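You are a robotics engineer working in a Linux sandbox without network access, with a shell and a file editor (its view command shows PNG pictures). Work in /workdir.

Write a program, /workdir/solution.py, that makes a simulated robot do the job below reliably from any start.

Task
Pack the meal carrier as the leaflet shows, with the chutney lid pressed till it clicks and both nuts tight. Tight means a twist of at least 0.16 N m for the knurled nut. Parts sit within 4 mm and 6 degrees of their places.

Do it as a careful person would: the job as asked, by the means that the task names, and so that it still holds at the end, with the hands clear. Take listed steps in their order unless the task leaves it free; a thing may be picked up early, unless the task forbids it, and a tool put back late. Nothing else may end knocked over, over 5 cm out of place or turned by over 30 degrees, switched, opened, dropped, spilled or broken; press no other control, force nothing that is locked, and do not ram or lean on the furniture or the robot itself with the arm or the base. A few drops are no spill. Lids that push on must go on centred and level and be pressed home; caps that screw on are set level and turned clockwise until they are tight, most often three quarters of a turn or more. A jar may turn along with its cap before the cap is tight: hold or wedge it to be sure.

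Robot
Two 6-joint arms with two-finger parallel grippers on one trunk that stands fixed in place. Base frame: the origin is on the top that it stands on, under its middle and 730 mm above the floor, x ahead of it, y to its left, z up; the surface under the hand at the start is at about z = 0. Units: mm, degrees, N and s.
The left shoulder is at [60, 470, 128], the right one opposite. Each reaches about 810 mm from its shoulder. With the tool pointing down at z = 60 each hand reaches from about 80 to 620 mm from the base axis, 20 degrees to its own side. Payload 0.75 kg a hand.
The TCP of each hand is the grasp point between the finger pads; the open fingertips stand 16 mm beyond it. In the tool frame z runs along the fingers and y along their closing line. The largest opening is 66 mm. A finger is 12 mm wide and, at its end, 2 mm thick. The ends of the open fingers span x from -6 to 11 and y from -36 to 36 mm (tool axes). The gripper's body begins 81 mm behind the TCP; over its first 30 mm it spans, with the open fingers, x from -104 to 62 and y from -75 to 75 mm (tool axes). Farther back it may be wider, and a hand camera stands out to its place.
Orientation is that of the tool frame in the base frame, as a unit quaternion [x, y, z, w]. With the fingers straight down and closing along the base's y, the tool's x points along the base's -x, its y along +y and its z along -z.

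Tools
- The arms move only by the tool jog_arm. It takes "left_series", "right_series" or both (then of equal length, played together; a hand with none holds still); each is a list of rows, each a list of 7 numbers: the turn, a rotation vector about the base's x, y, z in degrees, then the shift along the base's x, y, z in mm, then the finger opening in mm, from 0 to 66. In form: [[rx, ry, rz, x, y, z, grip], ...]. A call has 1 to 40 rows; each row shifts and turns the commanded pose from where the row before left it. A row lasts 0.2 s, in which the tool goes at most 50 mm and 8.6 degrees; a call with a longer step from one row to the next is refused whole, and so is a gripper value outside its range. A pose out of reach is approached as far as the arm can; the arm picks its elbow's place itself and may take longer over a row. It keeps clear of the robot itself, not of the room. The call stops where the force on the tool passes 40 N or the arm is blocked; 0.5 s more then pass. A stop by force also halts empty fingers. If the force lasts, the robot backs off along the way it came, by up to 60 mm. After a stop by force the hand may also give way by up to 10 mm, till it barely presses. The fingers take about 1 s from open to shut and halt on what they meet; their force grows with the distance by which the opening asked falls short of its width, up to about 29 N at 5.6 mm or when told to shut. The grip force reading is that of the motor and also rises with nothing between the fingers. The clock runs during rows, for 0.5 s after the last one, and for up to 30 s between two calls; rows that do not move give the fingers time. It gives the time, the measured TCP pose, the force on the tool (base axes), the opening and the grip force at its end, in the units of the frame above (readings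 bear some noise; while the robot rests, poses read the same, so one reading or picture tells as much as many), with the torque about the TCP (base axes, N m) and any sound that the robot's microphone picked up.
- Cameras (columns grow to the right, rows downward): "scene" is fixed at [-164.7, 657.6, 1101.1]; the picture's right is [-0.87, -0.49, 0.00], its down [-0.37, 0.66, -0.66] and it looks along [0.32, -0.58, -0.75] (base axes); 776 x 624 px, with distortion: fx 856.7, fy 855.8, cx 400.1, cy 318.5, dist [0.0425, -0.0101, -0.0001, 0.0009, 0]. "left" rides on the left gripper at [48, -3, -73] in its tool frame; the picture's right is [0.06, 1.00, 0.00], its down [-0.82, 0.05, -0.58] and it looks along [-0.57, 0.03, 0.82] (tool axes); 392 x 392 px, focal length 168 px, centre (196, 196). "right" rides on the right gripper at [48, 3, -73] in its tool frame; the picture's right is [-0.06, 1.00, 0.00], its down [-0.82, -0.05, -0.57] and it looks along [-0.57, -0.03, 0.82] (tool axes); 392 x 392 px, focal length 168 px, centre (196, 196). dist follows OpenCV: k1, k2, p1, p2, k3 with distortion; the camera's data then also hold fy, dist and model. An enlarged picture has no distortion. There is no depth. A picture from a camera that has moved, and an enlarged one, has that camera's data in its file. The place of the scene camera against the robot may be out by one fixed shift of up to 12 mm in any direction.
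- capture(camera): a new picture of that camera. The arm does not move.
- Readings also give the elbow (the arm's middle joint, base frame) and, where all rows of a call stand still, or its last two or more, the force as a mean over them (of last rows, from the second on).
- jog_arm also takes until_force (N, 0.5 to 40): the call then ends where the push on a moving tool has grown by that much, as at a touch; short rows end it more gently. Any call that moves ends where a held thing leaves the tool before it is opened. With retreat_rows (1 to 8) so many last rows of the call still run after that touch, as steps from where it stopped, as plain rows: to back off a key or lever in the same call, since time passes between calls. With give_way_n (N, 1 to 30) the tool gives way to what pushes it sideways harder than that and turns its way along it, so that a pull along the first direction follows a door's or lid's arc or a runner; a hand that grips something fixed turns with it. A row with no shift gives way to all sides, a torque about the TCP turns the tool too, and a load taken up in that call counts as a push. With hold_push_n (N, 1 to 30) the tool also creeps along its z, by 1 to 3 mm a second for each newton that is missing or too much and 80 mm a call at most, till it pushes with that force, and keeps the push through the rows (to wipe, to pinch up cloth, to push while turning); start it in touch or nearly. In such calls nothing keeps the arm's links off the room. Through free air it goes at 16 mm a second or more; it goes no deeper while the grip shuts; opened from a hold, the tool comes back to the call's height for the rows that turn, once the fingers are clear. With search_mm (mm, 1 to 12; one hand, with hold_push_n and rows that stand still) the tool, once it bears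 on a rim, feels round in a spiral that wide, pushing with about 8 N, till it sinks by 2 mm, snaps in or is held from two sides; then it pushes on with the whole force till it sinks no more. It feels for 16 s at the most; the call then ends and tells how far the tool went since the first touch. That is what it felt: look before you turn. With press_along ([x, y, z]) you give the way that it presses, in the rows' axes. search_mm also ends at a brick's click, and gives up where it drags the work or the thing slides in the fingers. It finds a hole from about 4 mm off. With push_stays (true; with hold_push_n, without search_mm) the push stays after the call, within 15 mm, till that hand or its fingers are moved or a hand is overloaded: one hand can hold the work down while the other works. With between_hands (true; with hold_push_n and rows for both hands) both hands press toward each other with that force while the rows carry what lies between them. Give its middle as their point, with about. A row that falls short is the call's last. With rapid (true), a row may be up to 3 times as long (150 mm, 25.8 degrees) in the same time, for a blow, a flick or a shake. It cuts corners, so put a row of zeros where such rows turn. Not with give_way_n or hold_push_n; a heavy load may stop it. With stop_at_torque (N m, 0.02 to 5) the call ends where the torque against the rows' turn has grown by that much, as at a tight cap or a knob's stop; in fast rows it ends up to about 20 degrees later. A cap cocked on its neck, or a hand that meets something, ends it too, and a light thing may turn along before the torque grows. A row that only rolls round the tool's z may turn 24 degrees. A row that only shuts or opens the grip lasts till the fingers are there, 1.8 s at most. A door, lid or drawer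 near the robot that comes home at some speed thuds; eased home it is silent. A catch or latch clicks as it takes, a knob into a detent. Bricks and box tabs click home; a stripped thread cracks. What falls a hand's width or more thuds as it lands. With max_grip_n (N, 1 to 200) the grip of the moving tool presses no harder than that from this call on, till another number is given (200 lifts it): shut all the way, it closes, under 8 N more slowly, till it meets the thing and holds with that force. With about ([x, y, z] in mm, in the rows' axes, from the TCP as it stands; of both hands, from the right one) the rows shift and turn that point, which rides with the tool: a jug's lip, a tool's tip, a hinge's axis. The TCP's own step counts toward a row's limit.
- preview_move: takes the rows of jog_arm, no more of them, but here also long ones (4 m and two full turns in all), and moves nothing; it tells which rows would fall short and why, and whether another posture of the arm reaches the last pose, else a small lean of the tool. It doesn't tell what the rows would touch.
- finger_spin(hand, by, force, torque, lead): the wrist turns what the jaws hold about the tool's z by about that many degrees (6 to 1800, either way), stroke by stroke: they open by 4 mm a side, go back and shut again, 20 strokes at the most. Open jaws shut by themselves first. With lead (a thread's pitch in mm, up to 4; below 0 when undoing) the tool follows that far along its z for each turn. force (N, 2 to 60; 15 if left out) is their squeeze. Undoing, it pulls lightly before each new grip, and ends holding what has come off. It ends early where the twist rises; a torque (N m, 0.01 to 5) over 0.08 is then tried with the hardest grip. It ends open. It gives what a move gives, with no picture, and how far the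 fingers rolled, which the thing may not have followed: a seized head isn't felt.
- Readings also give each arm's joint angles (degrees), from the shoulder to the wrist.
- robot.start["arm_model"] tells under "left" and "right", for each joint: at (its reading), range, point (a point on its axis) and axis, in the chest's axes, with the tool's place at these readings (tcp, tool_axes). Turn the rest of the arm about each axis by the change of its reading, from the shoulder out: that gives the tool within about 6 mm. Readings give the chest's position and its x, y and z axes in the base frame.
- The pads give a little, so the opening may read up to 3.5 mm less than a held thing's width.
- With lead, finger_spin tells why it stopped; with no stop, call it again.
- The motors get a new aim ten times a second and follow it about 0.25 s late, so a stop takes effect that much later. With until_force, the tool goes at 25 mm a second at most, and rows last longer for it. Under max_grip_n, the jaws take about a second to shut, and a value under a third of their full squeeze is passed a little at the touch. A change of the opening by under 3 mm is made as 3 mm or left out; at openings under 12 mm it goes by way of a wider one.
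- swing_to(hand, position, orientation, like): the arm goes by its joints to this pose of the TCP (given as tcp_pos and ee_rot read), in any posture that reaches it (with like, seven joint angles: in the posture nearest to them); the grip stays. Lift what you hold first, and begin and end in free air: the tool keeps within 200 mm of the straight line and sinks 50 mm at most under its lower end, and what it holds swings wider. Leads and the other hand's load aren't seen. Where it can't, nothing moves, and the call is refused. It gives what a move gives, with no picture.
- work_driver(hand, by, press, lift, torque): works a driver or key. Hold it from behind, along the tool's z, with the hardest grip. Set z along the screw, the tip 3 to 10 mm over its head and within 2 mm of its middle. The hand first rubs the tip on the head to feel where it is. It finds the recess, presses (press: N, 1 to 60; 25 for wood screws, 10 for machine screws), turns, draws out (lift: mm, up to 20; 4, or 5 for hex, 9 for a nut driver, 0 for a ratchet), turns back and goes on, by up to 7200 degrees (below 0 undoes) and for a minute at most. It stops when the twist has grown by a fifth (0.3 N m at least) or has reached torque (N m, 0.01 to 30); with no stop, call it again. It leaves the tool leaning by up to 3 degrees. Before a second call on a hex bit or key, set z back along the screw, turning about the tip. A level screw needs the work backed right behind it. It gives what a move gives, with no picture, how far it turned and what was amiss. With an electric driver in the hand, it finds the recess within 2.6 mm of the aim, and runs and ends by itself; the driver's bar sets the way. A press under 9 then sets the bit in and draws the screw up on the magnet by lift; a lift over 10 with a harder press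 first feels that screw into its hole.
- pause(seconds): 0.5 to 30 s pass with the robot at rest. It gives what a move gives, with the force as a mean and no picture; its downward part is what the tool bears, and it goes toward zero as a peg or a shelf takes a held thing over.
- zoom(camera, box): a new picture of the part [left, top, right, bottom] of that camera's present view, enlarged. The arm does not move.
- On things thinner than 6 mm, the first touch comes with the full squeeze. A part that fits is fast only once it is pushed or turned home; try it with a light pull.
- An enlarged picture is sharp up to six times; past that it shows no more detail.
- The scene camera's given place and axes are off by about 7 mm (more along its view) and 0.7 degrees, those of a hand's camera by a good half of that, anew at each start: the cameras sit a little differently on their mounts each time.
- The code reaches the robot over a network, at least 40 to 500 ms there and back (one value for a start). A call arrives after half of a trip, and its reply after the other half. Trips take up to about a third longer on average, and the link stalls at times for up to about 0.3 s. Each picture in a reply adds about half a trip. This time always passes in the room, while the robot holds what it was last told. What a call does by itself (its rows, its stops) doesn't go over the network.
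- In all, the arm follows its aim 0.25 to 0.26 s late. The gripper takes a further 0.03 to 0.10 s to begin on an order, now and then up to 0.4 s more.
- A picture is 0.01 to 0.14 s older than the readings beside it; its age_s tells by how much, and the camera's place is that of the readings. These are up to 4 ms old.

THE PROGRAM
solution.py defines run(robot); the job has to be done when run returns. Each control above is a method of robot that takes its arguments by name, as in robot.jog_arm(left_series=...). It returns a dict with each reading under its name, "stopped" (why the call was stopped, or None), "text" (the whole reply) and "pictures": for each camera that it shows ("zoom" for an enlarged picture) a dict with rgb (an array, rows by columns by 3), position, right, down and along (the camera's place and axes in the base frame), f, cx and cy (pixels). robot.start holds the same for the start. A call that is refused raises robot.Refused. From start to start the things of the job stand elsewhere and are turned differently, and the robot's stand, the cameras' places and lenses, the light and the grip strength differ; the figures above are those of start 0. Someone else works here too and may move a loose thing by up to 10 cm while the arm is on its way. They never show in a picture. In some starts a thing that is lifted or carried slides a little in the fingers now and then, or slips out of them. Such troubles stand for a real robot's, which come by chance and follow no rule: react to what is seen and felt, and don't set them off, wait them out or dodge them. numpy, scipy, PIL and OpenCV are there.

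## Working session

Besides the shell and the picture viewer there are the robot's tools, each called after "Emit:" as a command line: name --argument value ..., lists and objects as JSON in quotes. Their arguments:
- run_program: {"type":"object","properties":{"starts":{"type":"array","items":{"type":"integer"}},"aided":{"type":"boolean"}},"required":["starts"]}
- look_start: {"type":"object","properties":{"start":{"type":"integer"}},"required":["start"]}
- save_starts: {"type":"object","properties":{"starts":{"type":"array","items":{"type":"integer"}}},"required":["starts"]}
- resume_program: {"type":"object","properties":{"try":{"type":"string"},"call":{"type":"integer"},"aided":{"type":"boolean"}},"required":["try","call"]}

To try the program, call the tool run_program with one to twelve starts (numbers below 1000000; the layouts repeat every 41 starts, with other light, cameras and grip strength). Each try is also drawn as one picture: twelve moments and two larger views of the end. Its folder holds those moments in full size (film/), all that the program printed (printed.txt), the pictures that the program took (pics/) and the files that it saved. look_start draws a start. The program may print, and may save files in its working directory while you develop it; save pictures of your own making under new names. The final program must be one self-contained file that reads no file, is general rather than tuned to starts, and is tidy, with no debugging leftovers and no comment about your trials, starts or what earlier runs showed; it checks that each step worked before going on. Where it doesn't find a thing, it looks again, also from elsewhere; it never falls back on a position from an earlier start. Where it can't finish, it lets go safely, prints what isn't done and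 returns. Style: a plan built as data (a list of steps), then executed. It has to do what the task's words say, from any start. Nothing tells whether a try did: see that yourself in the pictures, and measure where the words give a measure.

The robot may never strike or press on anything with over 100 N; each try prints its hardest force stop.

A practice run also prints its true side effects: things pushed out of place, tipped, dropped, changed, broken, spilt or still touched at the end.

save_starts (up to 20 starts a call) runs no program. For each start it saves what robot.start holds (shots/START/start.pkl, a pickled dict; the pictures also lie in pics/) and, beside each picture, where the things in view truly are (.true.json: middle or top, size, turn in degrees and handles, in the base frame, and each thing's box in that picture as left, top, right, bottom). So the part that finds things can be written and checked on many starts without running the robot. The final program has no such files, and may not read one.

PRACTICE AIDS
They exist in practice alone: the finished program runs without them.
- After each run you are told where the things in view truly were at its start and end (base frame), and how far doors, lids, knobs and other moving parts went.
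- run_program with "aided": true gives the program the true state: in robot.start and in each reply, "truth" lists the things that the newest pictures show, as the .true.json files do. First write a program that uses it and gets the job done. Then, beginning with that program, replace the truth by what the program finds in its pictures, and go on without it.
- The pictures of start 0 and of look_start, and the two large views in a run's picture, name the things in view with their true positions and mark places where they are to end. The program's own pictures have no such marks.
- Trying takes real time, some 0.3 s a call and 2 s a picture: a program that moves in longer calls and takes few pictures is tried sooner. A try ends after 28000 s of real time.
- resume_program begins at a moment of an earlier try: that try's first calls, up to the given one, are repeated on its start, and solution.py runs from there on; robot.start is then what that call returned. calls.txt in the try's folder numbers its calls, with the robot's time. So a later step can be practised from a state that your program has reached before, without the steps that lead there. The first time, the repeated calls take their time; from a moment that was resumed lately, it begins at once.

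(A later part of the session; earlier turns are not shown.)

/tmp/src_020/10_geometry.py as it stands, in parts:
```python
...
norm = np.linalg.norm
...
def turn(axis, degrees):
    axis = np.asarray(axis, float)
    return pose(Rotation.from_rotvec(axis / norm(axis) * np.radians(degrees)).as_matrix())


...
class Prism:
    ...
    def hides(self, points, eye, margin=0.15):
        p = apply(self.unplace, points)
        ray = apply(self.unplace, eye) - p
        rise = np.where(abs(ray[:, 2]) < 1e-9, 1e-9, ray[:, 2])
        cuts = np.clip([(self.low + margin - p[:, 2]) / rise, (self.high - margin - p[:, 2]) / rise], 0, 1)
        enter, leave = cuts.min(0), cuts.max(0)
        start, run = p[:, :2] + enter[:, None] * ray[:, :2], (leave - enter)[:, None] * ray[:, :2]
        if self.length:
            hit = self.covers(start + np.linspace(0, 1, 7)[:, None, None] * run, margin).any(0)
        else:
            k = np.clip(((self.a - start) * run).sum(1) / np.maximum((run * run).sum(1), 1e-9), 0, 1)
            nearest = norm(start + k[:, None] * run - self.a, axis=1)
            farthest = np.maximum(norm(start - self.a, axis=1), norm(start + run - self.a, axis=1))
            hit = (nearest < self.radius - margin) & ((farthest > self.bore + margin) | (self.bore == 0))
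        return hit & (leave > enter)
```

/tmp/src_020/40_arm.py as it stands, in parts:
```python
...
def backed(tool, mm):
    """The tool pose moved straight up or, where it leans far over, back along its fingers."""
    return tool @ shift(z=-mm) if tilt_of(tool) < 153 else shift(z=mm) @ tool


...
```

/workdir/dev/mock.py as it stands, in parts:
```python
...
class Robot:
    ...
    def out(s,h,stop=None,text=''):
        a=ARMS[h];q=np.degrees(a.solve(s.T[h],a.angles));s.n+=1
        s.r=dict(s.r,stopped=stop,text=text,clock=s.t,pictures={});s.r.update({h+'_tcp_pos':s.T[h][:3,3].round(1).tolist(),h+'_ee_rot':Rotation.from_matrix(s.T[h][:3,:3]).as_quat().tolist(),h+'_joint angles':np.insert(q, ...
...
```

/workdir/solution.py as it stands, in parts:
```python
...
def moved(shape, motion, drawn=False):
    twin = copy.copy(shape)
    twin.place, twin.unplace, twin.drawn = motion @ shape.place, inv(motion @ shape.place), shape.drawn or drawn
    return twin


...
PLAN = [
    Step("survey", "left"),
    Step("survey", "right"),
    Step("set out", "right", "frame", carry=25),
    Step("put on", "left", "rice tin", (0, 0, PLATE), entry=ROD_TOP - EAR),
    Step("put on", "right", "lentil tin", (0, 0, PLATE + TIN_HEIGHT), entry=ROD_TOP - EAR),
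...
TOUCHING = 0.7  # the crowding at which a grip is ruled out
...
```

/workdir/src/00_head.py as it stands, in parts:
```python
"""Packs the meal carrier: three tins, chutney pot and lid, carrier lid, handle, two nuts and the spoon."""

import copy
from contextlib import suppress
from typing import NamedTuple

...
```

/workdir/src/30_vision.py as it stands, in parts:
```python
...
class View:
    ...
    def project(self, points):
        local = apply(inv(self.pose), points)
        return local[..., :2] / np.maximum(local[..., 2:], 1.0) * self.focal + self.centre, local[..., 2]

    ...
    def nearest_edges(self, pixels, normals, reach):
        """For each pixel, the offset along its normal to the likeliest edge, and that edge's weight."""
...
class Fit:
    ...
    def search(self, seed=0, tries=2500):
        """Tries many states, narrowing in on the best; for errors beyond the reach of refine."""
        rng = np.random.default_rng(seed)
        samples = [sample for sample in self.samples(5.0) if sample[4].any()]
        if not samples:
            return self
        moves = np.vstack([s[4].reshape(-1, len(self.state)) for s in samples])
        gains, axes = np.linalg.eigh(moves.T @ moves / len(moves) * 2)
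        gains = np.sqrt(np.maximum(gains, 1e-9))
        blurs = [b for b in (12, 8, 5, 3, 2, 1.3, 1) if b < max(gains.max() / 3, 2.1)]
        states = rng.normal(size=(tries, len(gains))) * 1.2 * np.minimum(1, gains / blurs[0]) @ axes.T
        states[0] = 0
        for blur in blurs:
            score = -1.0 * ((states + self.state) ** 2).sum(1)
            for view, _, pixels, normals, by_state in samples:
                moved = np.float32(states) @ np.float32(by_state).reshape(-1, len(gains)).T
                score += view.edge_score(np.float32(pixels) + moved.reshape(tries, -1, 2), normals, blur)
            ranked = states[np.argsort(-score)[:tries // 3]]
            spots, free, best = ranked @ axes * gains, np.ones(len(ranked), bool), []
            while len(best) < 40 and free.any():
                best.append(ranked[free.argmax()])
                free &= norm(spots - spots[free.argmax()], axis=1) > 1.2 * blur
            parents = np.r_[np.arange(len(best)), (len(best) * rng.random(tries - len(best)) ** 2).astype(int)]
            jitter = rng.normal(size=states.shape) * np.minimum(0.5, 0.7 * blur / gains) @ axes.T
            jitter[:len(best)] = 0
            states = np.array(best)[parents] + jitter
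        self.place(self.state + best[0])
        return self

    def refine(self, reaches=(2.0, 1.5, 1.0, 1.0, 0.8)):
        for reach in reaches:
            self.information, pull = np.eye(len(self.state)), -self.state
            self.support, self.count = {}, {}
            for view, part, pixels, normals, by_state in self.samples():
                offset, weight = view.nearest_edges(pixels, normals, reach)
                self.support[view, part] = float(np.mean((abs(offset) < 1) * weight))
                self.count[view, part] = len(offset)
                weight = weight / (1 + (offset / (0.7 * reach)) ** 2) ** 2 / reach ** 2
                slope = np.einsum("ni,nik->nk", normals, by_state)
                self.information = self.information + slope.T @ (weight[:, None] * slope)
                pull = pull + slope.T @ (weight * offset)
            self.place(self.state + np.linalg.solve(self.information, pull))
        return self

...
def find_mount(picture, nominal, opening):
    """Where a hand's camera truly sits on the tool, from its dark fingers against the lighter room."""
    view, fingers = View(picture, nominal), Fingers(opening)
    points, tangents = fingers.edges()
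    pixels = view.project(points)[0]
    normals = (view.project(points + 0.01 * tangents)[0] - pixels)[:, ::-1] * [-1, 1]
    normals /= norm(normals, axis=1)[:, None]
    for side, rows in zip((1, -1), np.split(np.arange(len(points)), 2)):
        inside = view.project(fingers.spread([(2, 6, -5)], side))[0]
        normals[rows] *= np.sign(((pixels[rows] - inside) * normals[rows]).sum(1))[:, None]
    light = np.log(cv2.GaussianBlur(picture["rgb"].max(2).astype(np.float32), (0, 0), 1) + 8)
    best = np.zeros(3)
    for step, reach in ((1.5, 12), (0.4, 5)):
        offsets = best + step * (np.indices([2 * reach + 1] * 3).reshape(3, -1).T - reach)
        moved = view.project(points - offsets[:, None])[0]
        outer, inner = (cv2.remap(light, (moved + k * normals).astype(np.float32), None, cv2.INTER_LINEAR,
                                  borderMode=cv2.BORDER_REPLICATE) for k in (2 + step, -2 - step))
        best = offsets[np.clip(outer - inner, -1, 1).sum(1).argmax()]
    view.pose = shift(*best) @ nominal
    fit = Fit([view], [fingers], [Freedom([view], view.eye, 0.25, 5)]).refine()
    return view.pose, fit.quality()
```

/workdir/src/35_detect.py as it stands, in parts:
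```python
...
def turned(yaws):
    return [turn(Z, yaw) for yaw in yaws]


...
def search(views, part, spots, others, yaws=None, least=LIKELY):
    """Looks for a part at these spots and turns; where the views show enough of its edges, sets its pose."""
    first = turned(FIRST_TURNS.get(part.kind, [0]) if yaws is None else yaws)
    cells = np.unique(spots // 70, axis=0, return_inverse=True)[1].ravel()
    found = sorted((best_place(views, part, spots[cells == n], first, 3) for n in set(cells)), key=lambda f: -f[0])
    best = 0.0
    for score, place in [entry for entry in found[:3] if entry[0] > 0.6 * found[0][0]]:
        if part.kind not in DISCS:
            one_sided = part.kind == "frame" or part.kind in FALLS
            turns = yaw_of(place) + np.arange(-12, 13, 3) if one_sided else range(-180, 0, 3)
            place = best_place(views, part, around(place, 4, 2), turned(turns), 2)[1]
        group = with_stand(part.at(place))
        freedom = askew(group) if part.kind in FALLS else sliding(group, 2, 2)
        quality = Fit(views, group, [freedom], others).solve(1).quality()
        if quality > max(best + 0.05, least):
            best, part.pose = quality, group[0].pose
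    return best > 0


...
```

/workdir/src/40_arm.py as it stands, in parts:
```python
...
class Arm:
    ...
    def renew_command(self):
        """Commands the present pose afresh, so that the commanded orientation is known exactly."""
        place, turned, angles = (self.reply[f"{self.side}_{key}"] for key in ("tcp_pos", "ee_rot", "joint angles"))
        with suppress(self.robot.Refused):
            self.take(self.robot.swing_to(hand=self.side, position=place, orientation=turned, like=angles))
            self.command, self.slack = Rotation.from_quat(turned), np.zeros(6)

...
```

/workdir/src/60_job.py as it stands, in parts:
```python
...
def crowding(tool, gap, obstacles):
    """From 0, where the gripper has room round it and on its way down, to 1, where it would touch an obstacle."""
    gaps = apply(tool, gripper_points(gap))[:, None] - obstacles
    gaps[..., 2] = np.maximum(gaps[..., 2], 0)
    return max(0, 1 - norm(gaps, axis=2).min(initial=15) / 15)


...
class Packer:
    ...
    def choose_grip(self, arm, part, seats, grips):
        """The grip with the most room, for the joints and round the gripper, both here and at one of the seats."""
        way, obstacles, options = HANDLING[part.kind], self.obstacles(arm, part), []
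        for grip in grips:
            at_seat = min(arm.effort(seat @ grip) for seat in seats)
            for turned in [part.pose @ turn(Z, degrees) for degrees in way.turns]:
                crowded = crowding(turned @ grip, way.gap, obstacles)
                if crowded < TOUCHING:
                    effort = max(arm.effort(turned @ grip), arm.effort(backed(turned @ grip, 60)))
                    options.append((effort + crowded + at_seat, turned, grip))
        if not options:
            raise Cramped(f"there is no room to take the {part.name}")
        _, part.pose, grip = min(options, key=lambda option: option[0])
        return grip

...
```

View /tmp/leaf.png

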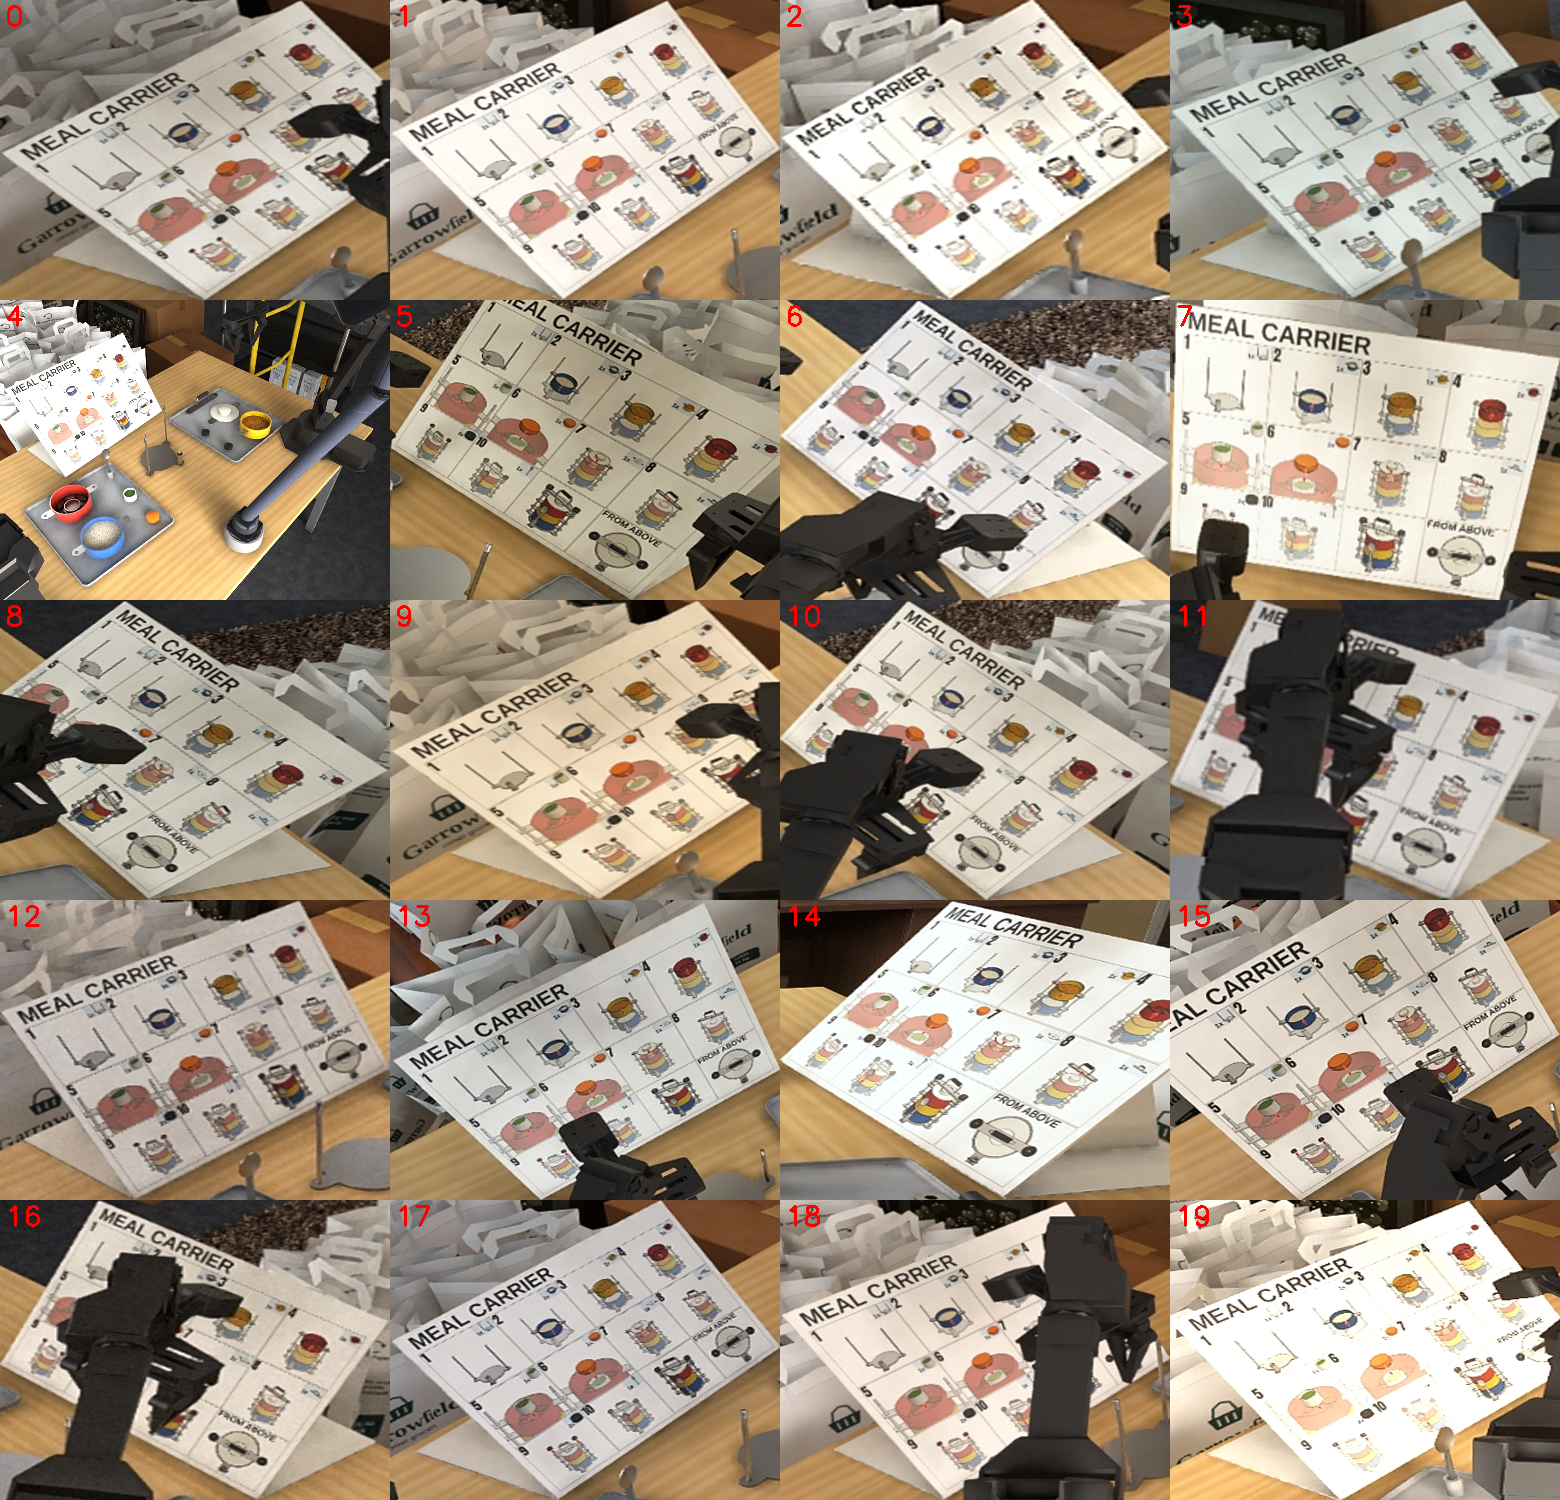

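```bash
cd /workdir; python - <<'E'
import re
def sub(f,pairs):
    s=open(f).read()
    for a,b in pairs:
        assert s.count(a)==1,(f,a,s.count(a));s=s.replace(a,b)
    open(f,'w').write(s)
sub('src/00_head.py',[('''"""Packs the meal carrier: three tins, chutney pot and lid, carrier lid, handle, two nuts and the spoon."""''',
'''"""Packs the meal carrier: three tins, chutney pot and lid, carrier lid, handle, two nuts and the spoon.

The parts are found and measured by fitting the edges of their models to the pictures of the hands' cameras. While
one hand puts a part on, the other one watches from across the carrier. PLAN lists the steps; Packer carries them out.
"""''')])
sub('src/10_geometry.py',[
('start, run = p[:, :2]','start, way = p[:, :2]'),('[:, None, None] * run, margin)','[:, None, None] * way, margin)'),
('((self.a - start) * run).sum(1) / np.maximum((run * run).sum(1), 1e-9)','((self.a - start) * way).sum(1) / np.maximum((way * way).sum(1), 1e-9)'),
('k[:, None] * run - self.a','k[:, None] * way - self.a'),('norm(start + run - self.a','norm(start + way - self.a')])
sub('src/30_vision.py',[
('moved = np.float32(states) @','shifts = np.float32(states) @'),('np.float32(pixels) + moved.reshape','np.float32(pixels) + shifts.reshape'),
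('moved = view.project(points - offsets','tried = view.project(points - offsets'),('(moved + k * normals)','(tried + k * normals)'),
('''                offset, weight = view.nearest_edges(pixels, normals, reach)
                self.support[view, part] = float(np.mean((abs(offset) < 1) * weight))
                self.count[view, part] = len(offset)
                weight = weight / (1 + (offset / (0.7''','''                miss, weight = view.nearest_edges(pixels, normals, reach)
                self.support[view, part] = float(np.mean((abs(miss) < 1) * weight))
                self.count[view, part] = len(miss)
                weight = weight / (1 + (miss / (0.7'''),('slope.T @ (weight * offset)','slope.T @ (weight * miss)')])
sub('src/35_detect.py',[('for score, place in [entry for entry in found[:3] if entry[0] > 0.6 * found[0][0]]:','for place in [place for score, place in found[:3] if score > 0.6 * found[0][0]]:')])
sub('src/40_arm.py',[('place, turned, angles = (self','place, facing, angles = (self'),('orientation=turned, like','orientation=facing, like'),('Rotation.from_quat(turned), np','Rotation.from_quat(facing), np')])
sub('src/60_job.py',[('''            for turned in [part.pose @ turn(Z, degrees) for degrees in way.turns]:
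                crowded = crowding(turned @ grip, way.gap, obstacles)
                if crowded < TOUCHING:
                    effort = max(arm.effort(turned @ grip), arm.effort(backed(turned @ grip, 60)))
                    options.append((effort + crowded + at_seat, turned, grip))''','''            for place in [part.pose @ each for each in turned(way.turns)]:
                crowded = crowding(place @ grip, way.gap, obstacles)
                if crowded < TOUCHING:
                    effort = max(arm.effort(place @ grip), arm.effort(backed(place @ grip, 60)))
                    options.append((effort + crowded + at_seat, place, grip))''')])
E
./build.sh final; awk 'length>120{print FILENAME": "FNR": "length}' solution.py; ./build.sh dev; time OMP_NUM_THREADS=1 python dev/mock.py 2>&1 | tail -5; ./build.sh dev; rm -rf /tmp/src_025; cp -r src /tmp/src_025; df -h /workdir | tail -1; du -sh runs
```

```text
The meal carrier is packed.
calls 300 time 535
rice tin [-0.  -0.1  8. ]; date tin [-0. -0. 92.]; chutney pot [ 0.1  0.  96. ]; chutney lid [ -0.3  -1.4 118. ]; spoon [ -0. -72.   8.]; lentil tin [ 0. -0. 50.]; carrier lid [0.00e+00 1.00e-01 1.34e+02]; handle [ 1.0e-01 -0.0e+00  1.5e+02]; first nut [-72.   -0.  155.2]; second nut [ 72.    0.  155.2]; frame [-0.  0.  0.]; 
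joint extremes [  27.  -33.   37.  -26.   49. -110.] [ 78.  36. 129.  28. 108. 128.] [  14.  -46.   46.  -17.   48. -111.] [ 78.  41. 136.  33. 104. 138.] max step [np.float64(10.0), 'left', 0, array([ 54.,  23.,  56.,  -0., 101.,  53.])]
/dev/vda        252G  7.0G   75G   9% /
4.5G	runs
real	0m11.158s
user	0m10.527s
sys	0m0.372s
```

Emit:
run_program --starts '[41,42,43,44,45,46,47,48,49,50]' --aided true

```text
start 41: the program ran to its end; ended at 137 s after 44 calls; force stops 3, the hardest at 40 N; side effects: none; picture: runs/025_start41/film.png
truly, at the start (base frame, mm): meal carrier frame middle [342.0, -67.0, 84.0], turned -83.0 degrees; rice meal tin middle [240.0, 235.0, 25.0], turned -90.0 degrees; lentil meal tin middle [238.0, -357.0, 25.0], turned -90.0 degrees; date meal tin middle [390.0, 236.0, 25.0], turned -90.0 degrees; chutney pot middle [311.0, 100.0, 17.0], turned -90.0 degrees; meal carrier lid middle [372.0, -356.0, 12.0], turned -90.0 degrees; carrying handle middle [466.0, -341.0, 28.0], turned -90.0 degrees; carrier spoon middle [416.0, 96.0, 67.0], turned -90.0 degrees; chutney lid middle [211.0, 100.0, 12.0], turned -90.0 degrees; knurled nut middle [241.0, -222.0, 12.0], turned -90.0 degrees; knurled nut middle [341.0, -222.0, 12.0], turned -90.0 degrees; carrier parts tray middle [332.0, -322.0, 6.0], turned -90.0 degrees; meal tin tray middle [315.0, 200.0, 17.0], turned -90.0 degrees; meal carrier leaflet middle [632.0, -39.0, 133.0], turned -90.0 degrees
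truly, at the end (base frame, mm): meal carrier frame middle [247.0, -19.0, 84.0], turned -155.0 degrees; rice meal tin middle [240.0, 235.0, 25.0], turned -90.0 degrees; lentil meal tin middle [238.0, -357.0, 25.0], turned -90.0 degrees; date meal tin middle [390.0, 236.0, 25.0], turned -90.0 degrees; chutney pot middle [311.0, 100.0, 17.0], turned -90.0 degrees; meal carrier lid middle [372.0, -356.0, 12.0], turned -90.0 degrees; carrying handle middle [466.0, -341.0, 28.0], turned -90.0 degrees; carrier spoon middle [416.0, 96.0, 67.0], turned -90.0 degrees; chutney lid middle [211.0, 100.0, 12.0], turned -90.0 degrees; knurled nut middle [241.0, -222.0, 12.0], turned -90.0 degrees; knurled nut middle [341.0, -222.0, 12.0], turned -90.0 degrees; meal tin tray middle [315.0, 200.0, 17.0], turned -90.0 degrees; meal carrier leaflet middle [632.0, -39.0, 133.0], turned -90.0 degrees; carrier parts tray middle [332.0, -322.0, 6.0], turned -90.0 degrees
set out frame: the right arm was stopped (stopped in row 7 (right hand): the force on the tool passed its limit at 40 N (the readings are from after the stop) (hand on the other arm); the commanded pose is now the measured one)
set out frame: the right arm was stopped (stopped in row 4 (right hand): the force on the tool passed its limit at 40 N (the readings are from after the stop); the commanded pose is now the measured one)
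set out frame: the right arm was stopped (stopped in row 4 (right hand): the force on the tool passed its limit at 40 N (the readings are from after the stop); the commanded pose is now the measured one)
Not done: set out frame; put on rice tin; put on lentil tin; put on date tin; put on chutney pot; put on chutney lid; press chutney lid; put on carrier lid; put on handle; put on first nut; screw down first nut; put on second nut; screw down second nut; put on spoon
calls 44 pics 11 cpu 58

start 42: the program ran to its end; ended at 1204 s after 612 calls; force stops 0; side effects: none; picture: runs/025_start42/film.png
truly, at the start (base frame, mm): meal carrier frame middle [352.0, -36.0, 84.0], turned -86.0 degrees; rice meal tin middle [235.0, 251.0, 25.0], turned -90.0 degrees; lentil meal tin middle [237.0, -367.0, 25.0], turned -95.0 degrees; date meal tin middle [385.0, 250.0, 25.0], turned -90.0 degrees; chutney pot middle [304.0, 115.0, 17.0], turned -90.0 degrees; meal carrier lid middle [370.0, -380.0, 12.0], turned -95.0 degrees; carrying handle middle [465.0, -373.0, 28.0], turned -95.0 degrees; carrier spoon middle [409.0, 110.0, 67.0], turned -90.0 degrees; chutney lid middle [204.0, 116.0, 12.0], turned -90.0 degrees; knurled nut middle [253.0, -233.0, 12.0], turned -95.0 degrees; knurled nut middle [353.0, -242.0, 12.0], turned -95.0 degrees; carrier parts tray middle [333.0, -341.0, 6.0], turned -95.0 degrees; meal tin tray middle [310.0, 215.0, 17.0], turned -90.0 degrees; meal carrier leaflet middle [626.0, -80.0, 133.0], turned -89.0 degrees
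truly, at the end (base frame, mm): meal carrier frame middle [219.0, -31.0, 84.0], turned 178.0 degrees; rice meal tin middle [219.0, -45.0, 26.0], turned -2.0 degrees; lentil meal tin middle [218.0, -45.0, 68.0], turned 178.0 degrees; date meal tin middle [219.0, -45.0, 110.0], turned -2.0 degrees; meal carrier lid middle [218.0, -45.0, 139.0], turned -2.0 degrees; carrying handle middle [218.0, -44.0, 171.0], turned 178.0 degrees; carrier spoon middle [220.0, 28.0, 68.0], turned 178.0 degrees; knurled nut middle [290.0, -47.0, 160.0], turned -150.0 degrees; knurled nut middle [146.0, -43.0, 160.0], turned -119.0 degrees; meal tin tray middle [310.0, 215.0, 17.0], turned -90.0 degrees; carrier parts tray middle [333.0, -341.0, 6.0], turned -95.0 degrees
put on lentil tin: the right arm was stopped (stopped in row 7 (right hand): the held thing left the tool; the commanded pose is now the measured one)
The meal carrier is packed.
calls 612 pics 207 cpu 195

start 43: the program ran to its end; ended at 1173 s after 607 calls; force stops 0; side effects: none; picture: runs/025_start43/film.png
truly, at the start (base frame, mm): meal carrier frame middle [339.0, -50.0, 84.0], turned -98.0 degrees; rice meal tin middle [248.0, 254.0, 25.0], turned -91.0 degrees; lentil meal tin middle [246.0, -359.0, 25.0], turned -92.0 degrees; date meal tin middle [398.0, 253.0, 25.0], turned -91.0 degrees; chutney pot middle [317.0, 118.0, 17.0], turned -91.0 degrees; meal carrier lid middle [380.0, -365.0, 12.0], turned -92.0 degrees; carrying handle middle [475.0, -353.0, 28.0], turned -92.0 degrees; carrier spoon middle [422.0, 112.0, 67.0], turned -91.0 degrees; chutney lid middle [217.0, 119.0, 12.0], turned -91.0 degrees; knurled nut middle [255.0, -225.0, 12.0], turned -92.0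 degrees; knurled nut middle [355.0, -228.0, 12.0], turned -92.0 degrees; carrier parts tray middle [342.0, -328.0, 6.0], turned -92.0 degrees; meal tin tray middle [323.0, 218.0, 17.0], turned -91.0 degrees; meal carrier leaflet middle [623.0, -23.0, 133.0], turned -89.0 degrees
truly, at the end (base frame, mm): meal carrier frame middle [222.0, -32.0, 84.0], turned 174.0 degrees; rice meal tin middle [220.0, -46.0, 26.0], turned -6.0 degrees; lentil meal tin middle [220.0, -47.0, 68.0], turned 174.0 degrees; date meal tin middle [220.0, -47.0, 110.0], turned -5.0 degrees; meal carrier lid middle [219.0, -46.0, 139.0], turned -5.0 degrees; carrying handle middle [220.0, -46.0, 171.0], turned 175.0 degrees; carrier spoon middle [227.0, 26.0, 68.0], turned 177.0 degrees; knurled nut middle [292.0, -53.0, 160.0], turned -150.0 degrees; knurled nut middle [149.0, -39.0, 160.0], turned -128.0 degrees; meal tin tray middle [323.0, 218.0, 17.0], turned -91.0 degrees; carrier parts tray middle [342.0, -328.0, 6.0], turned -92.0 degrees
The meal carrier is packed.
calls 607 pics 205 cpu 202

start 44: the program ran to its end; ended at 1000 s after 563 calls; force stops 0; side effects: none; picture: runs/025_start44/film.png
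truly, at the start (base frame, mm): meal carrier frame middle [353.0, -90.0, 84.0], turned -86.0 degrees; rice meal tin middle [265.0, 255.0, 25.0], turned -90.0 degrees; lentil meal tin middle [240.0, -371.0, 25.0], turned -92.0 degrees; date meal tin middle [415.0, 255.0, 25.0], turned -90.0 degrees; chutney pot middle [335.0, 120.0, 17.0], turned -90.0 degrees; meal carrier lid middle [374.0, -375.0, 12.0], turned -92.0 degrees; carrying handle middle [469.0, -364.0, 28.0], turned -92.0 degrees; carrier spoon middle [440.0, 115.0, 67.0], turned -90.0 degrees; chutney lid middle [235.0, 120.0, 12.0], turned -90.0 degrees; knurled nut middle [249.0, -236.0, 12.0], turned -92.0 degrees; knurled nut middle [349.0, -239.0, 12.0], turned -92.0 degrees; carrier parts tray middle [335.0, -339.0, 6.0], turned -92.0 degrees; meal tin tray middle [340.0, 220.0, 17.0], turned -90.0 degrees; meal carrier leaflet middle [611.0, -88.0, 133.0], turned -90.0 degrees
truly, at the end (base frame, mm): meal carrier frame middle [236.0, -35.0, 84.0], turned 180.0 degrees; rice meal tin middle [236.0, -47.0, 26.0], turned 0.0 degrees; lentil meal tin middle [235.0, -49.0, 68.0], turned 180.0 degrees; date meal tin middle [236.0, -49.0, 110.0], turned 0.0 degrees; meal carrier lid middle [235.0, -48.0, 139.0], turned 0.0 degrees; carrying handle middle [236.0, -48.0, 171.0], turned 180.0 degrees; carrier spoon middle [236.0, 24.0, 68.0], turned 177.0 degrees; knurled nut middle [308.0, -49.0, 160.0], turned 161.0 degrees; knurled nut middle [164.0, -48.0, 160.0], turned -109.0 degrees; meal tin tray middle [340.0, 220.0, 17.0], turned -90.0 degrees; carrier parts tray middle [335.0, -339.0, 6.0], turned -92.0 degrees; meal carrier leaflet middle [611.0, -88.0, 133.0], turned -90.0 degrees
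The meal carrier is packed.
calls 563 pics 201 cpu 187

start 45: the program ran to its end; ended at 1023 s after 573 calls; force stops 0; side effects: none; picture: runs/025_start45/film.png
truly, at the start (base frame, mm): meal carrier frame middle [363.0, -64.0, 84.0], turned -66.0 degrees; rice meal tin middle [257.0, 250.0, 25.0], turned -95.0 degrees; lentil meal tin middle [229.0, -375.0, 25.0], turned -92.0 degrees; date meal tin middle [406.0, 238.0, 25.0], turned -95.0 degrees; chutney pot middle [315.0, 110.0, 17.0], turned -95.0 degrees; meal carrier lid middle [363.0, -378.0, 12.0], turned -92.0 degrees; carrying handle middle [458.0, -366.0, 28.0], turned -92.0 degrees; carrier spoon middle [419.0, 96.0, 67.0], turned -95.0 degrees; chutney lid middle [215.0, 118.0, 12.0], turned -95.0 degrees; knurled nut middle [237.0, -240.0, 12.0], turned -92.0 degrees; knurled nut middle [337.0, -243.0, 12.0], turned -92.0 degrees; carrier parts tray middle [324.0, -342.0, 6.0], turned -92.0 degrees; meal carrier leaflet middle [625.0, -22.0, 133.0], turned -87.0 degrees
truly, at the end (base frame, mm): meal carrier frame middle [228.0, -40.0, 84.0], turned 179.0 degrees; rice meal tin middle [227.0, -54.0, 26.0], turned 0.0 degrees; lentil meal tin middle [226.0, -54.0, 68.0], turned 179.0 degrees; date meal tin middle [228.0, -54.0, 110.0], turned -1.0 degrees; meal carrier lid middle [227.0, -55.0, 139.0], turned -1.0 degrees; carrying handle middle [227.0, -53.0, 171.0], turned 179.0 degrees; carrier spoon middle [228.0, 19.0, 68.0], turned 179.0 degrees; knurled nut middle [299.0, -54.0, 160.0], turned -142.0 degrees; knurled nut middle [155.0, -53.0, 160.0], turned -114.0 degrees; meal tin tray middle [328.0, 209.0, 17.0], turned -95.0 degrees; carrier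 parts tray middle [324.0, -342.0, 6.0], turned -92.0 degrees; meal carrier leaflet middle [625.0, -22.0, 133.0], turned -87.0 degrees
The meal carrier is packed.
calls 573 pics 197 cpu 200

start 46: the program ran to its end; ended at 1468 s after 742 calls; force stops 0; side effects: none; picture: runs/025_start46/film.png
truly, at the start (base frame, mm): meal carrier frame middle [344.0, -87.0, 84.0], turned -90.0 degrees; rice meal tin middle [246.0, 243.0, 25.0], turned -90.0 degrees; lentil meal tin middle [236.0, -365.0, 25.0], turned -91.0 degrees; date meal tin middle [396.0, 242.0, 25.0], turned -90.0 degrees; chutney pot middle [316.0, 107.0, 17.0], turned -90.0 degrees; meal carrier lid middle [370.0, -368.0, 12.0], turned -91.0 degrees; carrying handle middle [464.0, -354.0, 28.0], turned -91.0 degrees; carrier spoon middle [421.0, 102.0, 67.0], turned -90.0 degrees; chutney lid middle [216.0, 108.0, 12.0], turned -90.0 degrees; knurled nut middle [242.0, -231.0, 12.0], turned -91.0 degrees; knurled nut middle [342.0, -232.0, 12.0], turned -91.0 degrees; carrier parts tray middle [331.0, -332.0, 6.0], turned -91.0 degrees; meal tin tray middle [321.0, 207.0, 17.0], turned -90.0 degrees; meal carrier leaflet middle [608.0, -67.0, 133.0], turned -91.0 degrees
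truly, at the end (base frame, mm): meal carrier frame middle [228.0, -33.0, 84.0], turned 179.0 degrees; rice meal tin middle [246.0, 243.0, 25.0], turned -90.0 degrees; lentil meal tin middle [236.0, -365.0, 25.0], turned -91.0 degrees; date meal tin middle [396.0, 242.0, 25.0], turned -90.0 degrees; chutney pot middle [316.0, 107.0, 17.0], turned -90.0 degrees; meal carrier lid middle [370.0, -368.0, 12.0], turned -91.0 degrees; carrying handle middle [464.0, -354.0, 28.0], turned -91.0 degrees; carrier spoon middle [421.0, 102.0, 67.0], turned -90.0 degrees; chutney lid middle [216.0, 108.0, 12.0], turned -90.0 degrees; knurled nut middle [242.0, -231.0, 12.0], turned -91.0 degrees; knurled nut middle [342.0, -232.0, 12.0], turned -91.0 degrees; meal tin tray middle [321.0, 207.0, 17.0], turned -90.0 degrees; carrier parts tray middle [331.0, -332.0, 6.0], turned -91.0 degrees; meal carrier leaflet middle [608.0, -67.0, 133.0], turned -91.0 degrees
put on rice tin: the rice tin could not be picked up
put on rice tin: the rice tin could not be picked up
put on rice tin: the rice tin could not be picked up
put on rice tin: the rice tin could not be picked up
put on rice tin: the rice tin could not be picked up
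put on rice tin: the rice tin could not be picked up
Not done: put on rice tin; put on lentil tin; put on date tin; put on chutney pot; put on chutney lid; press chutney lid; put on carrier lid; put on handle; put on first nut; screw down first nut; put on second nut; screw down second nut; put on spoon
calls 742 pics 244 cpu 221

start 47: the program ran to its end; ended at 1162 s after 632 calls; force stops 0; side effects: none; picture: runs/025_start47/film.png
truly, at the start (base frame, mm): meal carrier frame middle [360.0, -66.0, 84.0], turned -91.0 degrees; rice meal tin middle [243.0, 245.0, 25.0], turned -84.0 degrees; lentil meal tin middle [244.0, -370.0, 25.0], turned -88.0 degrees; date meal tin middle [392.0, 261.0, 25.0], turned -84.0 degrees; chutney pot middle [327.0, 118.0, 17.0], turned -84.0 degrees; meal carrier lid middle [378.0, -366.0, 12.0], turned -88.0 degrees; carrying handle middle [471.0, -349.0, 28.0], turned -88.0 degrees; carrier spoon middle [432.0, 124.0, 67.0], turned -84.0 degrees; chutney lid middle [227.0, 107.0, 12.0], turned -84.0 degrees; knurled nut middle [244.0, -235.0, 12.0], turned -88.0 degrees; knurled nut middle [344.0, -232.0, 12.0], turned -88.0 degrees; meal tin tray middle [321.0, 218.0, 17.0], turned -84.0 degrees; carrier parts tray middle [337.0, -332.0, 6.0], turned -88.0 degrees; meal carrier leaflet middle [631.0, -45.0, 133.0], turned -89.0 degrees
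truly, at the end (base frame, mm): meal carrier frame middle [210.0, -27.0, 84.0], turned 179.0 degrees; rice meal tin middle [209.0, -40.0, 26.0], turned -1.0 degrees; lentil meal tin middle [209.0, -40.0, 68.0], turned 178.0 degrees; date meal tin middle [211.0, -41.0, 110.0], turned -1.0 degrees; meal carrier lid middle [210.0, -40.0, 139.0], turned -2.0 degrees; carrying handle middle [209.0, -40.0, 171.0], turned 178.0 degrees; carrier spoon middle [211.0, 32.0, 68.0], turned 177.0 degrees; knurled nut middle [138.0, -38.0, 160.0], turned -140.0 degrees; knurled nut middle [282.0, -42.0, 160.0], turned -110.0 degrees; meal tin tray middle [321.0, 218.0, 17.0], turned -84.0 degrees; carrier parts tray middle [337.0, -332.0, 6.0], turned -88.0 degrees
The meal carrier is packed.
calls 632 pics 213 cpu 203

start 48: the program ran to its end; ended at 1312 s after 597 calls; force stops 0; side effects: none; picture: runs/025_start48/film.png
truly, at the start (base frame, mm): meal carrier frame middle [356.0, -71.0, 84.0], turned -99.0 degrees; rice meal tin middle [229.0, 242.0, 25.0], turned -81.0 degrees; lentil meal tin middle [240.0, -373.0, 25.0], turned -90.0 degrees; date meal tin middle [378.0, 266.0, 25.0], turned -81.0 degrees; chutney pot middle [319.0, 120.0, 17.0], turned -81.0 degrees; meal carrier lid middle [374.0, -374.0, 12.0], turned -90.0 degrees; carrying handle middle [468.0, -359.0, 28.0], turned -90.0 degrees; carrier spoon middle [424.0, 131.0, 67.0], turned -81.0 degrees; chutney lid middle [221.0, 104.0, 12.0], turned -81.0 degrees; knurled nut middle [245.0, -238.0, 12.0], turned -90.0 degrees; knurled nut middle [345.0, -238.0, 12.0], turned -90.0 degrees; meal tin tray middle [309.0, 219.0, 17.0], turned -81.0 degrees; carrier parts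 tray middle [334.0, -338.0, 6.0], turned -90.0 degrees; meal carrier leaflet middle [618.0, -81.0, 133.0], turned -88.0 degrees
truly, at the end (base frame, mm): meal carrier frame middle [237.0, -37.0, 84.0], turned 179.0 degrees; rice meal tin middle [236.0, -49.0, 26.0], turned -1.0 degrees; lentil meal tin middle [237.0, -50.0, 68.0], turned 179.0 degrees; date meal tin middle [236.0, -50.0, 110.0], turned -1.0 degrees; meal carrier lid middle [237.0, -49.0, 139.0], turned -1.0 degrees; carrying handle middle [236.0, -51.0, 171.0], turned 179.0 degrees; carrier spoon middle [236.0, 21.0, 68.0], turned 179.0 degrees; knurled nut middle [309.0, -51.0, 160.0], turned -141.0 degrees; knurled nut middle [165.0, -49.0, 160.0], turned -113.0 degrees; meal tin tray middle [309.0, 220.0, 17.0], turned -81.0 degrees; carrier parts tray middle [334.0, -338.0, 6.0], turned -90.0 degrees; meal carrier leaflet middle [618.0, -81.0, 133.0], turned -88.0 degrees
The meal carrier is packed.
calls 597 pics 205 cpu 203

start 49: the program ran to its end; ended at 1200 s after 600 calls; force stops 0; side effects: none; picture: runs/025_start49/film.png
truly, at the start (base frame, mm): meal carrier frame middle [348.0, -49.0, 84.0], turned -94.0 degrees; rice meal tin middle [250.0, 243.0, 25.0], turned -90.0 degrees; lentil meal tin middle [244.0, -374.0, 25.0], turned -91.0 degrees; date meal tin middle [400.0, 242.0, 25.0], turned -90.0 degrees; chutney pot middle [319.0, 108.0, 17.0], turned -90.0 degrees; meal carrier lid middle [378.0, -376.0, 12.0], turned -91.0 degrees; carrying handle middle [472.0, -362.0, 28.0], turned -91.0 degrees; carrier spoon middle [424.0, 102.0, 67.0], turned -90.0 degrees; chutney lid middle [219.0, 108.0, 12.0], turned -90.0 degrees; knurled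 nut middle [250.0, -239.0, 12.0], turned -91.0 degrees; knurled nut middle [350.0, -241.0, 12.0], turned -91.0 degrees; meal tin tray middle [324.0, 208.0, 17.0], turned -90.0 degrees; carrier parts tray middle [339.0, -340.0, 6.0], turned -91.0 degrees; meal carrier leaflet middle [626.0, -84.0, 133.0], turned -91.0 degrees
truly, at the end (base frame, mm): meal carrier frame middle [230.0, -35.0, 84.0], turned 180.0 degrees; rice meal tin middle [230.0, -48.0, 26.0], turned 0.0 degrees; lentil meal tin middle [231.0, -49.0, 68.0], turned 179.0 degrees; date meal tin middle [230.0, -49.0, 110.0], turned 0.0 degrees; meal carrier lid middle [230.0, -48.0, 139.0], turned 0.0 degrees; carrying handle middle [230.0, -49.0, 171.0], turned 179.0 degrees; carrier spoon middle [231.0, 24.0, 68.0], turned 176.0 degrees; knurled nut middle [302.0, -49.0, 160.0], turned -177.0 degrees; knurled nut middle [158.0, -48.0, 160.0], turned -109.0 degrees; meal tin tray middle [324.0, 208.0, 17.0], turned -90.0 degrees; carrier parts tray middle [339.0, -340.0, 6.0], turned -91.0 degrees
The meal carrier is packed.
calls 600 pics 207 cpu 184

start 50: the program ran to its end; ended at 1268 s after 610 calls; force stops 0; side effects: none; picture: runs/025_start50/film.png
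truly, at the start (base frame, mm): meal carrier frame middle [380.0, -5.0, 84.0], turned -103.0 degrees; rice meal tin middle [268.0, 296.0, 25.0], turned -92.0 degrees; lentil meal tin middle [231.0, -302.0, 25.0], turned -94.0 degrees; date meal tin middle [418.0, 292.0, 25.0], turned -92.0 degrees; chutney pot middle [334.0, 159.0, 17.0], turned -92.0 degrees; meal carrier lid middle [364.0, -311.0, 12.0], turned -94.0 degrees; carrying handle middle [459.0, -302.0, 28.0], turned -94.0 degrees; carrier spoon middle [438.0, 151.0, 67.0], turned -92.0 degrees; chutney lid middle [234.0, 162.0, 12.0], turned -92.0 degrees; knurled nut middle [243.0, -167.0, 12.0], turned -94.0 degrees; knurled nut middle [343.0, -174.0, 12.0], turned -94.0 degrees; meal tin tray middle [342.0, 259.0, 17.0], turned -92.0 degrees; carrier parts tray middle [327.0, -273.0, 6.0], turned -94.0 degrees; meal carrier leaflet middle [625.0, -10.0, 133.0], turned -90.0 degrees
truly, at the end (base frame, mm): meal carrier frame middle [214.0, -23.0, 84.0], turned -178.0 degrees; rice meal tin middle [214.0, -36.0, 26.0], turned 2.0 degrees; lentil meal tin middle [214.0, -37.0, 68.0], turned -178.0 degrees; date meal tin middle [214.0, -37.0, 110.0], turned 2.0 degrees; meal carrier lid middle [214.0, -36.0, 139.0], turned 2.0 degrees; carrying handle middle [214.0, -37.0, 171.0], turned -179.0 degrees; carrier spoon middle [212.0, 35.0, 68.0], turned -180.0 degrees; knurled nut middle [286.0, -34.0, 160.0], turned -57.0 degrees; knurled nut middle [142.0, -39.0, 160.0], turned -114.0 degrees; carrier parts tray middle [327.0, -273.0, 6.0], turned -94.0 degrees; meal tin tray middle [342.0, 259.0, 17.0], turned -92.0 degrees
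The meal carrier is packed.
calls 610 pics 209 cpu 208
```

```bash
cd /workdir; cut -c1-250 runs/025_start41/log.txt | head -110
```

```text
=== STEP 0 survey  from call 0 cpu 1 wall 0 rss 265
 #1 t=4 jog l 13  [299.1, 235.2, 276.8] F [-1.6, -0.1, 0.2] w 66.0 0.1   
 #2 capture left 
detect rice tin 1 True 0.3s [232.9 227.1   4. ] tilt [0. 0.] yaw -90.0 err [-7. -8.] 0
detect date tin 1 True 0.3s [383.4 227.4   4. ] tilt [0. 0.] yaw -89.2 err [-7. -9.] 1
detect chutney pot 1 True 0.0s [304.2  89.5   4. ] tilt [0. 0.] yaw 0.0 err [ -7. -11.] -90
detect chutney lid 1 True 0.0s [201.8  88.8   4. ] tilt [0. 0.] yaw 0.0 err [ -9. -11.] -90
 #3 t=7 jog l 12  [205.5, 264.1, 202.3] F [0.1, 0.8, -0.1] w 66.0 0.0   
 #4 capture left 
 #5 t=14 jog l 29  [328.1, 168.0, 214.9] F [1.6, -1.8, -0.2] w 66.0 0.1   
 #6 capture left 
 #7 t=23 jog l 40  [338.0, 266.8, 218.4] F [-2.5, 1.3, -0.6] w 66.0 0.0   
 #8 t=25 jog l 3  [337.8, 266.8, 218.8] F [1.0, -0.5, 0.0] w 66.0 0.0   
 #9 capture left 
detect rice tin 4 True 1.1s [242.6 240.6   4. ] tilt [0. 0.] yaw -89.1 err [3. 6.] 1
detect date tin 4 True 1.4s [393.6 243.1   4. ] tilt [0. 0.] yaw -89.1 err [4. 7.] 1
detect chutney pot 4 True 0.1s [315.2 105.7   4. ] tilt [0. 0.] yaw -0.0 err [4. 6.] 90
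detect chutney lid 4 True 0.1s [214.4 104.3   4. ] tilt [0. 0.] yaw 0.0 err [3. 4.] -90
detect spoon 4 True 4.1s [421.  102.5   4. ] tilt [0. 0.] yaw -90.6 err [5. 7.] -1
=== STEP 1 survey  from call 9 cpu 10 wall 68 rss 265
 #10 t=35 jog r 10  [298.8, -304.8, 272.9] F [-0.8, -1.0, 0.6] w 66.0 0.1   
 #11 capture right 
detect lentil tin 1 True 0.3s [ 235. -358.    4.] tilt [0. 0.] yaw -91.4 err [-3. -1.] -1
detect carrier lid 1 True 0.4s [ 368.5 -361.3    4. ] tilt [0. 0.] yaw -91.8 err [-3. -5.] -2
detect nut 1 True 0.1s [ 242.1 -223.4    4. ] tilt [0. 0.] yaw -0.0 err [ 1. -1.] 90
detect nut 1 True 0.1s [ 341.4 -225.9    4. ] tilt [0. 0.] yaw -0.0 err [ 0. -4.] 90
 #12 t=39 jog r 12  [209.1, -338.3, 200.8] F [-0.6, -0.1, 0.5] w 66.0 0.0   
 #13 capture right 
 #14 t=46 jog r 30  [330.1, -245.7, 212.3] F [1.4, 1.8, -0.6] w 66.0 0.1   
 #15 capture right 
 #16 t=55 jog r 40  [339.2, -346.1, 214.9] F [-1.8, 0.3, -2.4] w 66.0 0.2   
 #17 t=56 jog r 3  [339.1, -346.6, 215.2] F [1.4, 0.1, 0.3] w 66.0 0.2   
 #18 capture right 
detect lentil tin 4 True 2.2s [ 239.2 -355.8    4. ] tilt [0. 0.] yaw -89.7 err [1. 1.] 0
detect carrier lid 4 True 1.8s [ 373.6 -355.     4. ] tilt [0. 0.] yaw -90.0 err [2. 1.] -0
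detect handle 4 True 6.8s [ 468.  -339.4    4. ] tilt [0. 0.] yaw -89.8 err [2. 2.] 0
detect nut 4 True 0.2s [ 242.5 -220.2    4. ] tilt [0. 0.] yaw -0.0 err [2. 2.] 90
detect nut 4 True 0.2s [ 342.9 -219.8    4. ] tilt [0. 0.] yaw -0.0 err [2. 2.] 90
detect frame 4 True 33.0s [357.1 -62.4   0. ] tilt [0. 0.] yaw -82.6 err [2. 3.] 0
=== STEP 2 set out frame from call 18 cpu 57 wall 260 rss 265
 #19 t=89 jog l 12  [222.1, 115.0, 274.0] F [-2.6, 1.3, -1.3] w 66.0 0.1   
grip frame [285.5 -69.8  38. ] tilt [0. 0.] yaw -82.7 crowding 0.00 effort 0.58
 #20 t=94 jog r 18  [286.9, -71.2, 194.1] F [-0.3, -1.0, -0.6] w 66.0 0.1   
 #21 zoom right [0, 0, 270, 270] 
locate frame True r:frame=0.78/404 rot [0.  0.  0.1] mm [-0.3 -0.9  0.2] at [357.  -64.5   0.2] tilt [0. 0.] yaw -82.6
 #22 t=97 jog r 12  [284.4, -75.6, 67.4] F [1.3, 3.6, -0.7] w 45.1 0.0   
 #23 t=98 jog r 3  [283.0, -72.9, 72.3] F [1.3, 2.1, 0.4] w 45.1 0.1   
reach 2 calls within 2 miss [ 0.1  1.3 -0.1 -0.4] lean 0.2
 #24 capture right 
locate frame True r:frame=0.80/236 rot [ 0.   0.  -0.2] mm [-0.1  0.4  0.2] at [357.  -64.1   0.4] tilt [0. 0.] yaw -82.8
 #25 t=100 jog r 8  [283.1, -74.4, 36.4] F [-1.5, -1.1, -1.5] w 45.1 0.0   
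 #26 t=102 jog r 4  [283.7, -72.9, 36.9] F [0.6, 1.3, -0.1] w 45.1 0.1   
reach 2 calls within 1.2 miss [-0.1  0.5  0.5  0.3] lean 0.3
 #27 capture right 
locate frame True r:frame=0.74/201 rot [ 0.  0. -0.] mm [ 0.1 -0.2 -0.2] at [357.1 -64.3   0.2] tilt [0. 0.] yaw -82.8
reach 0 calls within 1.2 miss [-0.1  0.6  0.3  0.1] lean 0.3
 #28 t=103 jog r 2 {'max_grip_n': 200} [284.2, -73.1, 37.0] F [1.3, 1.7, 0.2] w 18.0 32.2   [-0.09, -0.03, 0.02]
 #29 t=109 jog r 26  [236.6, 26.2, 57.6] F [1.4, -1.7, -1.6] w 16.8 31.7   
 #30 t=111 jog r 5  [235.9, 29.3, 56.9] F [-0.3, -13.9, 13.1] w 16.8 32.2   
 #31 t=112 jog r 5  [234.3, 30.1, 46.0] F [3.0, -5.8, 14.8] w 16.8 32.2   
 #32 t=114 jog r 4  [234.3, 30.1, 46.0] F [2.0, -10.0, 11.3] w 16.8 31.5   
 #33 t=116 jog r 6  [231.2, 31.2, 45.8] F [4.0, -5.5, 8.9] w 16.8 32.6   
 #34 t=117 jog r 5  [230.5, 31.2, 45.6] F [6.3, -5.2, 8.5] w 16.8 32.2   
 #35 t=118 jog r 4  [226.5, 31.8, 45.5] F [4.7, -5.0, 5.1] w 17.0 31.6   
reach 6 calls within 3 miss [-0.6  0.7 -1.4 -0.9] lean 2.9
 #36 t=120 jog r 6  [223.7, 31.9, 34.4] F [4.6, -5.3, 8.7] w 16.8 32.1   
 #37 t=122 jog r 2 {'max_grip_n': 200} [223.9, 31.9, 34.5] F [-0.2, 0.5, -0.3] w 26.9 0.0   [-0.08, 0.05, -0.01]
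 #38 t=125 jog r 13  [200.0, 37.4, 90.7] F [-1.4, -2.3, -1.5] w 26.9 0.0   
 #39 t=127 jog r 36  [203.4, 31.1, 181.5] F [1.4, 6.3, 2.5] w 66.0 0.1 STOP stopped in row 7 (right hand): the force on the tool passed its limit at 40 N (the readings are from after the stop) (hand on the other arm); the commanded pose is now the me
TROUBLE Trouble('the right arm was stopped (stopped in row 7 (right hand): the force on the tool passed its limit at 40 N (the readings are from after the stop) (hand on the other arm); the commanded pose is now the measured one)')
RECOVER
 #40 t=129 jog r 9  [206.4, 26.9, 201.8] F [-3.2, -18.1, -20.2] w 66.0 0.0  ['stops so far: 1, the hardest at 40 N'] 
 #41 t=131 jog r 5  [208.0, 39.3, 170.9] F [-1.2, -4.0, -3.0] w 66.0 0.1 STOP stopped in row 4 (right hand): the force on the tool passed its limit at 40 N (the readings are from after the stop); the commanded pose is now the measured one ['stops so 
TROUBLE in recover Trouble('the right arm was stopped (stopped in row 4 (right hand): the force on the tool passed its limit at 40 N (the readings are from after the stop); the commanded pose is now the measured one)')
RECOVER
 #42 t=133 jog r 9  [211.2, 38.3, 200.7] F [-3.3, -11.8, -16.8] w 66.0 0.1  ['stops so far: 2, the hardest at 40 N'] 
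 #43 t=135 jog r 5  [213.9, 48.9, 169.9] F [-1.6, -5.3, -2.0] w 66.0 0.1 STOP stopped in row 4 (right hand): the force on the tool passed its limit at 40 N (the readings are from after the stop); the commanded pose is now the measured one ['stops so 
TROUBLE in recover Trouble('the right arm was stopped (stopped in row 4 (right hand): the force on the tool passed its limit at 40 N (the readings are from after the stop); the commanded pose is now the measured one)')
 #44 t=137 jog r 9  [214.0, 48.5, 196.2] F [-1.2, -5.3, -7.3] w 66.0 0.0  ['right hand out of reach, approached as far as the arm can: row 9 (row 9: the arm is stretched; short by 8.0 mm and 1.0 degrees)', 'stops so far: 3, the hardest at 40 N'] 
```

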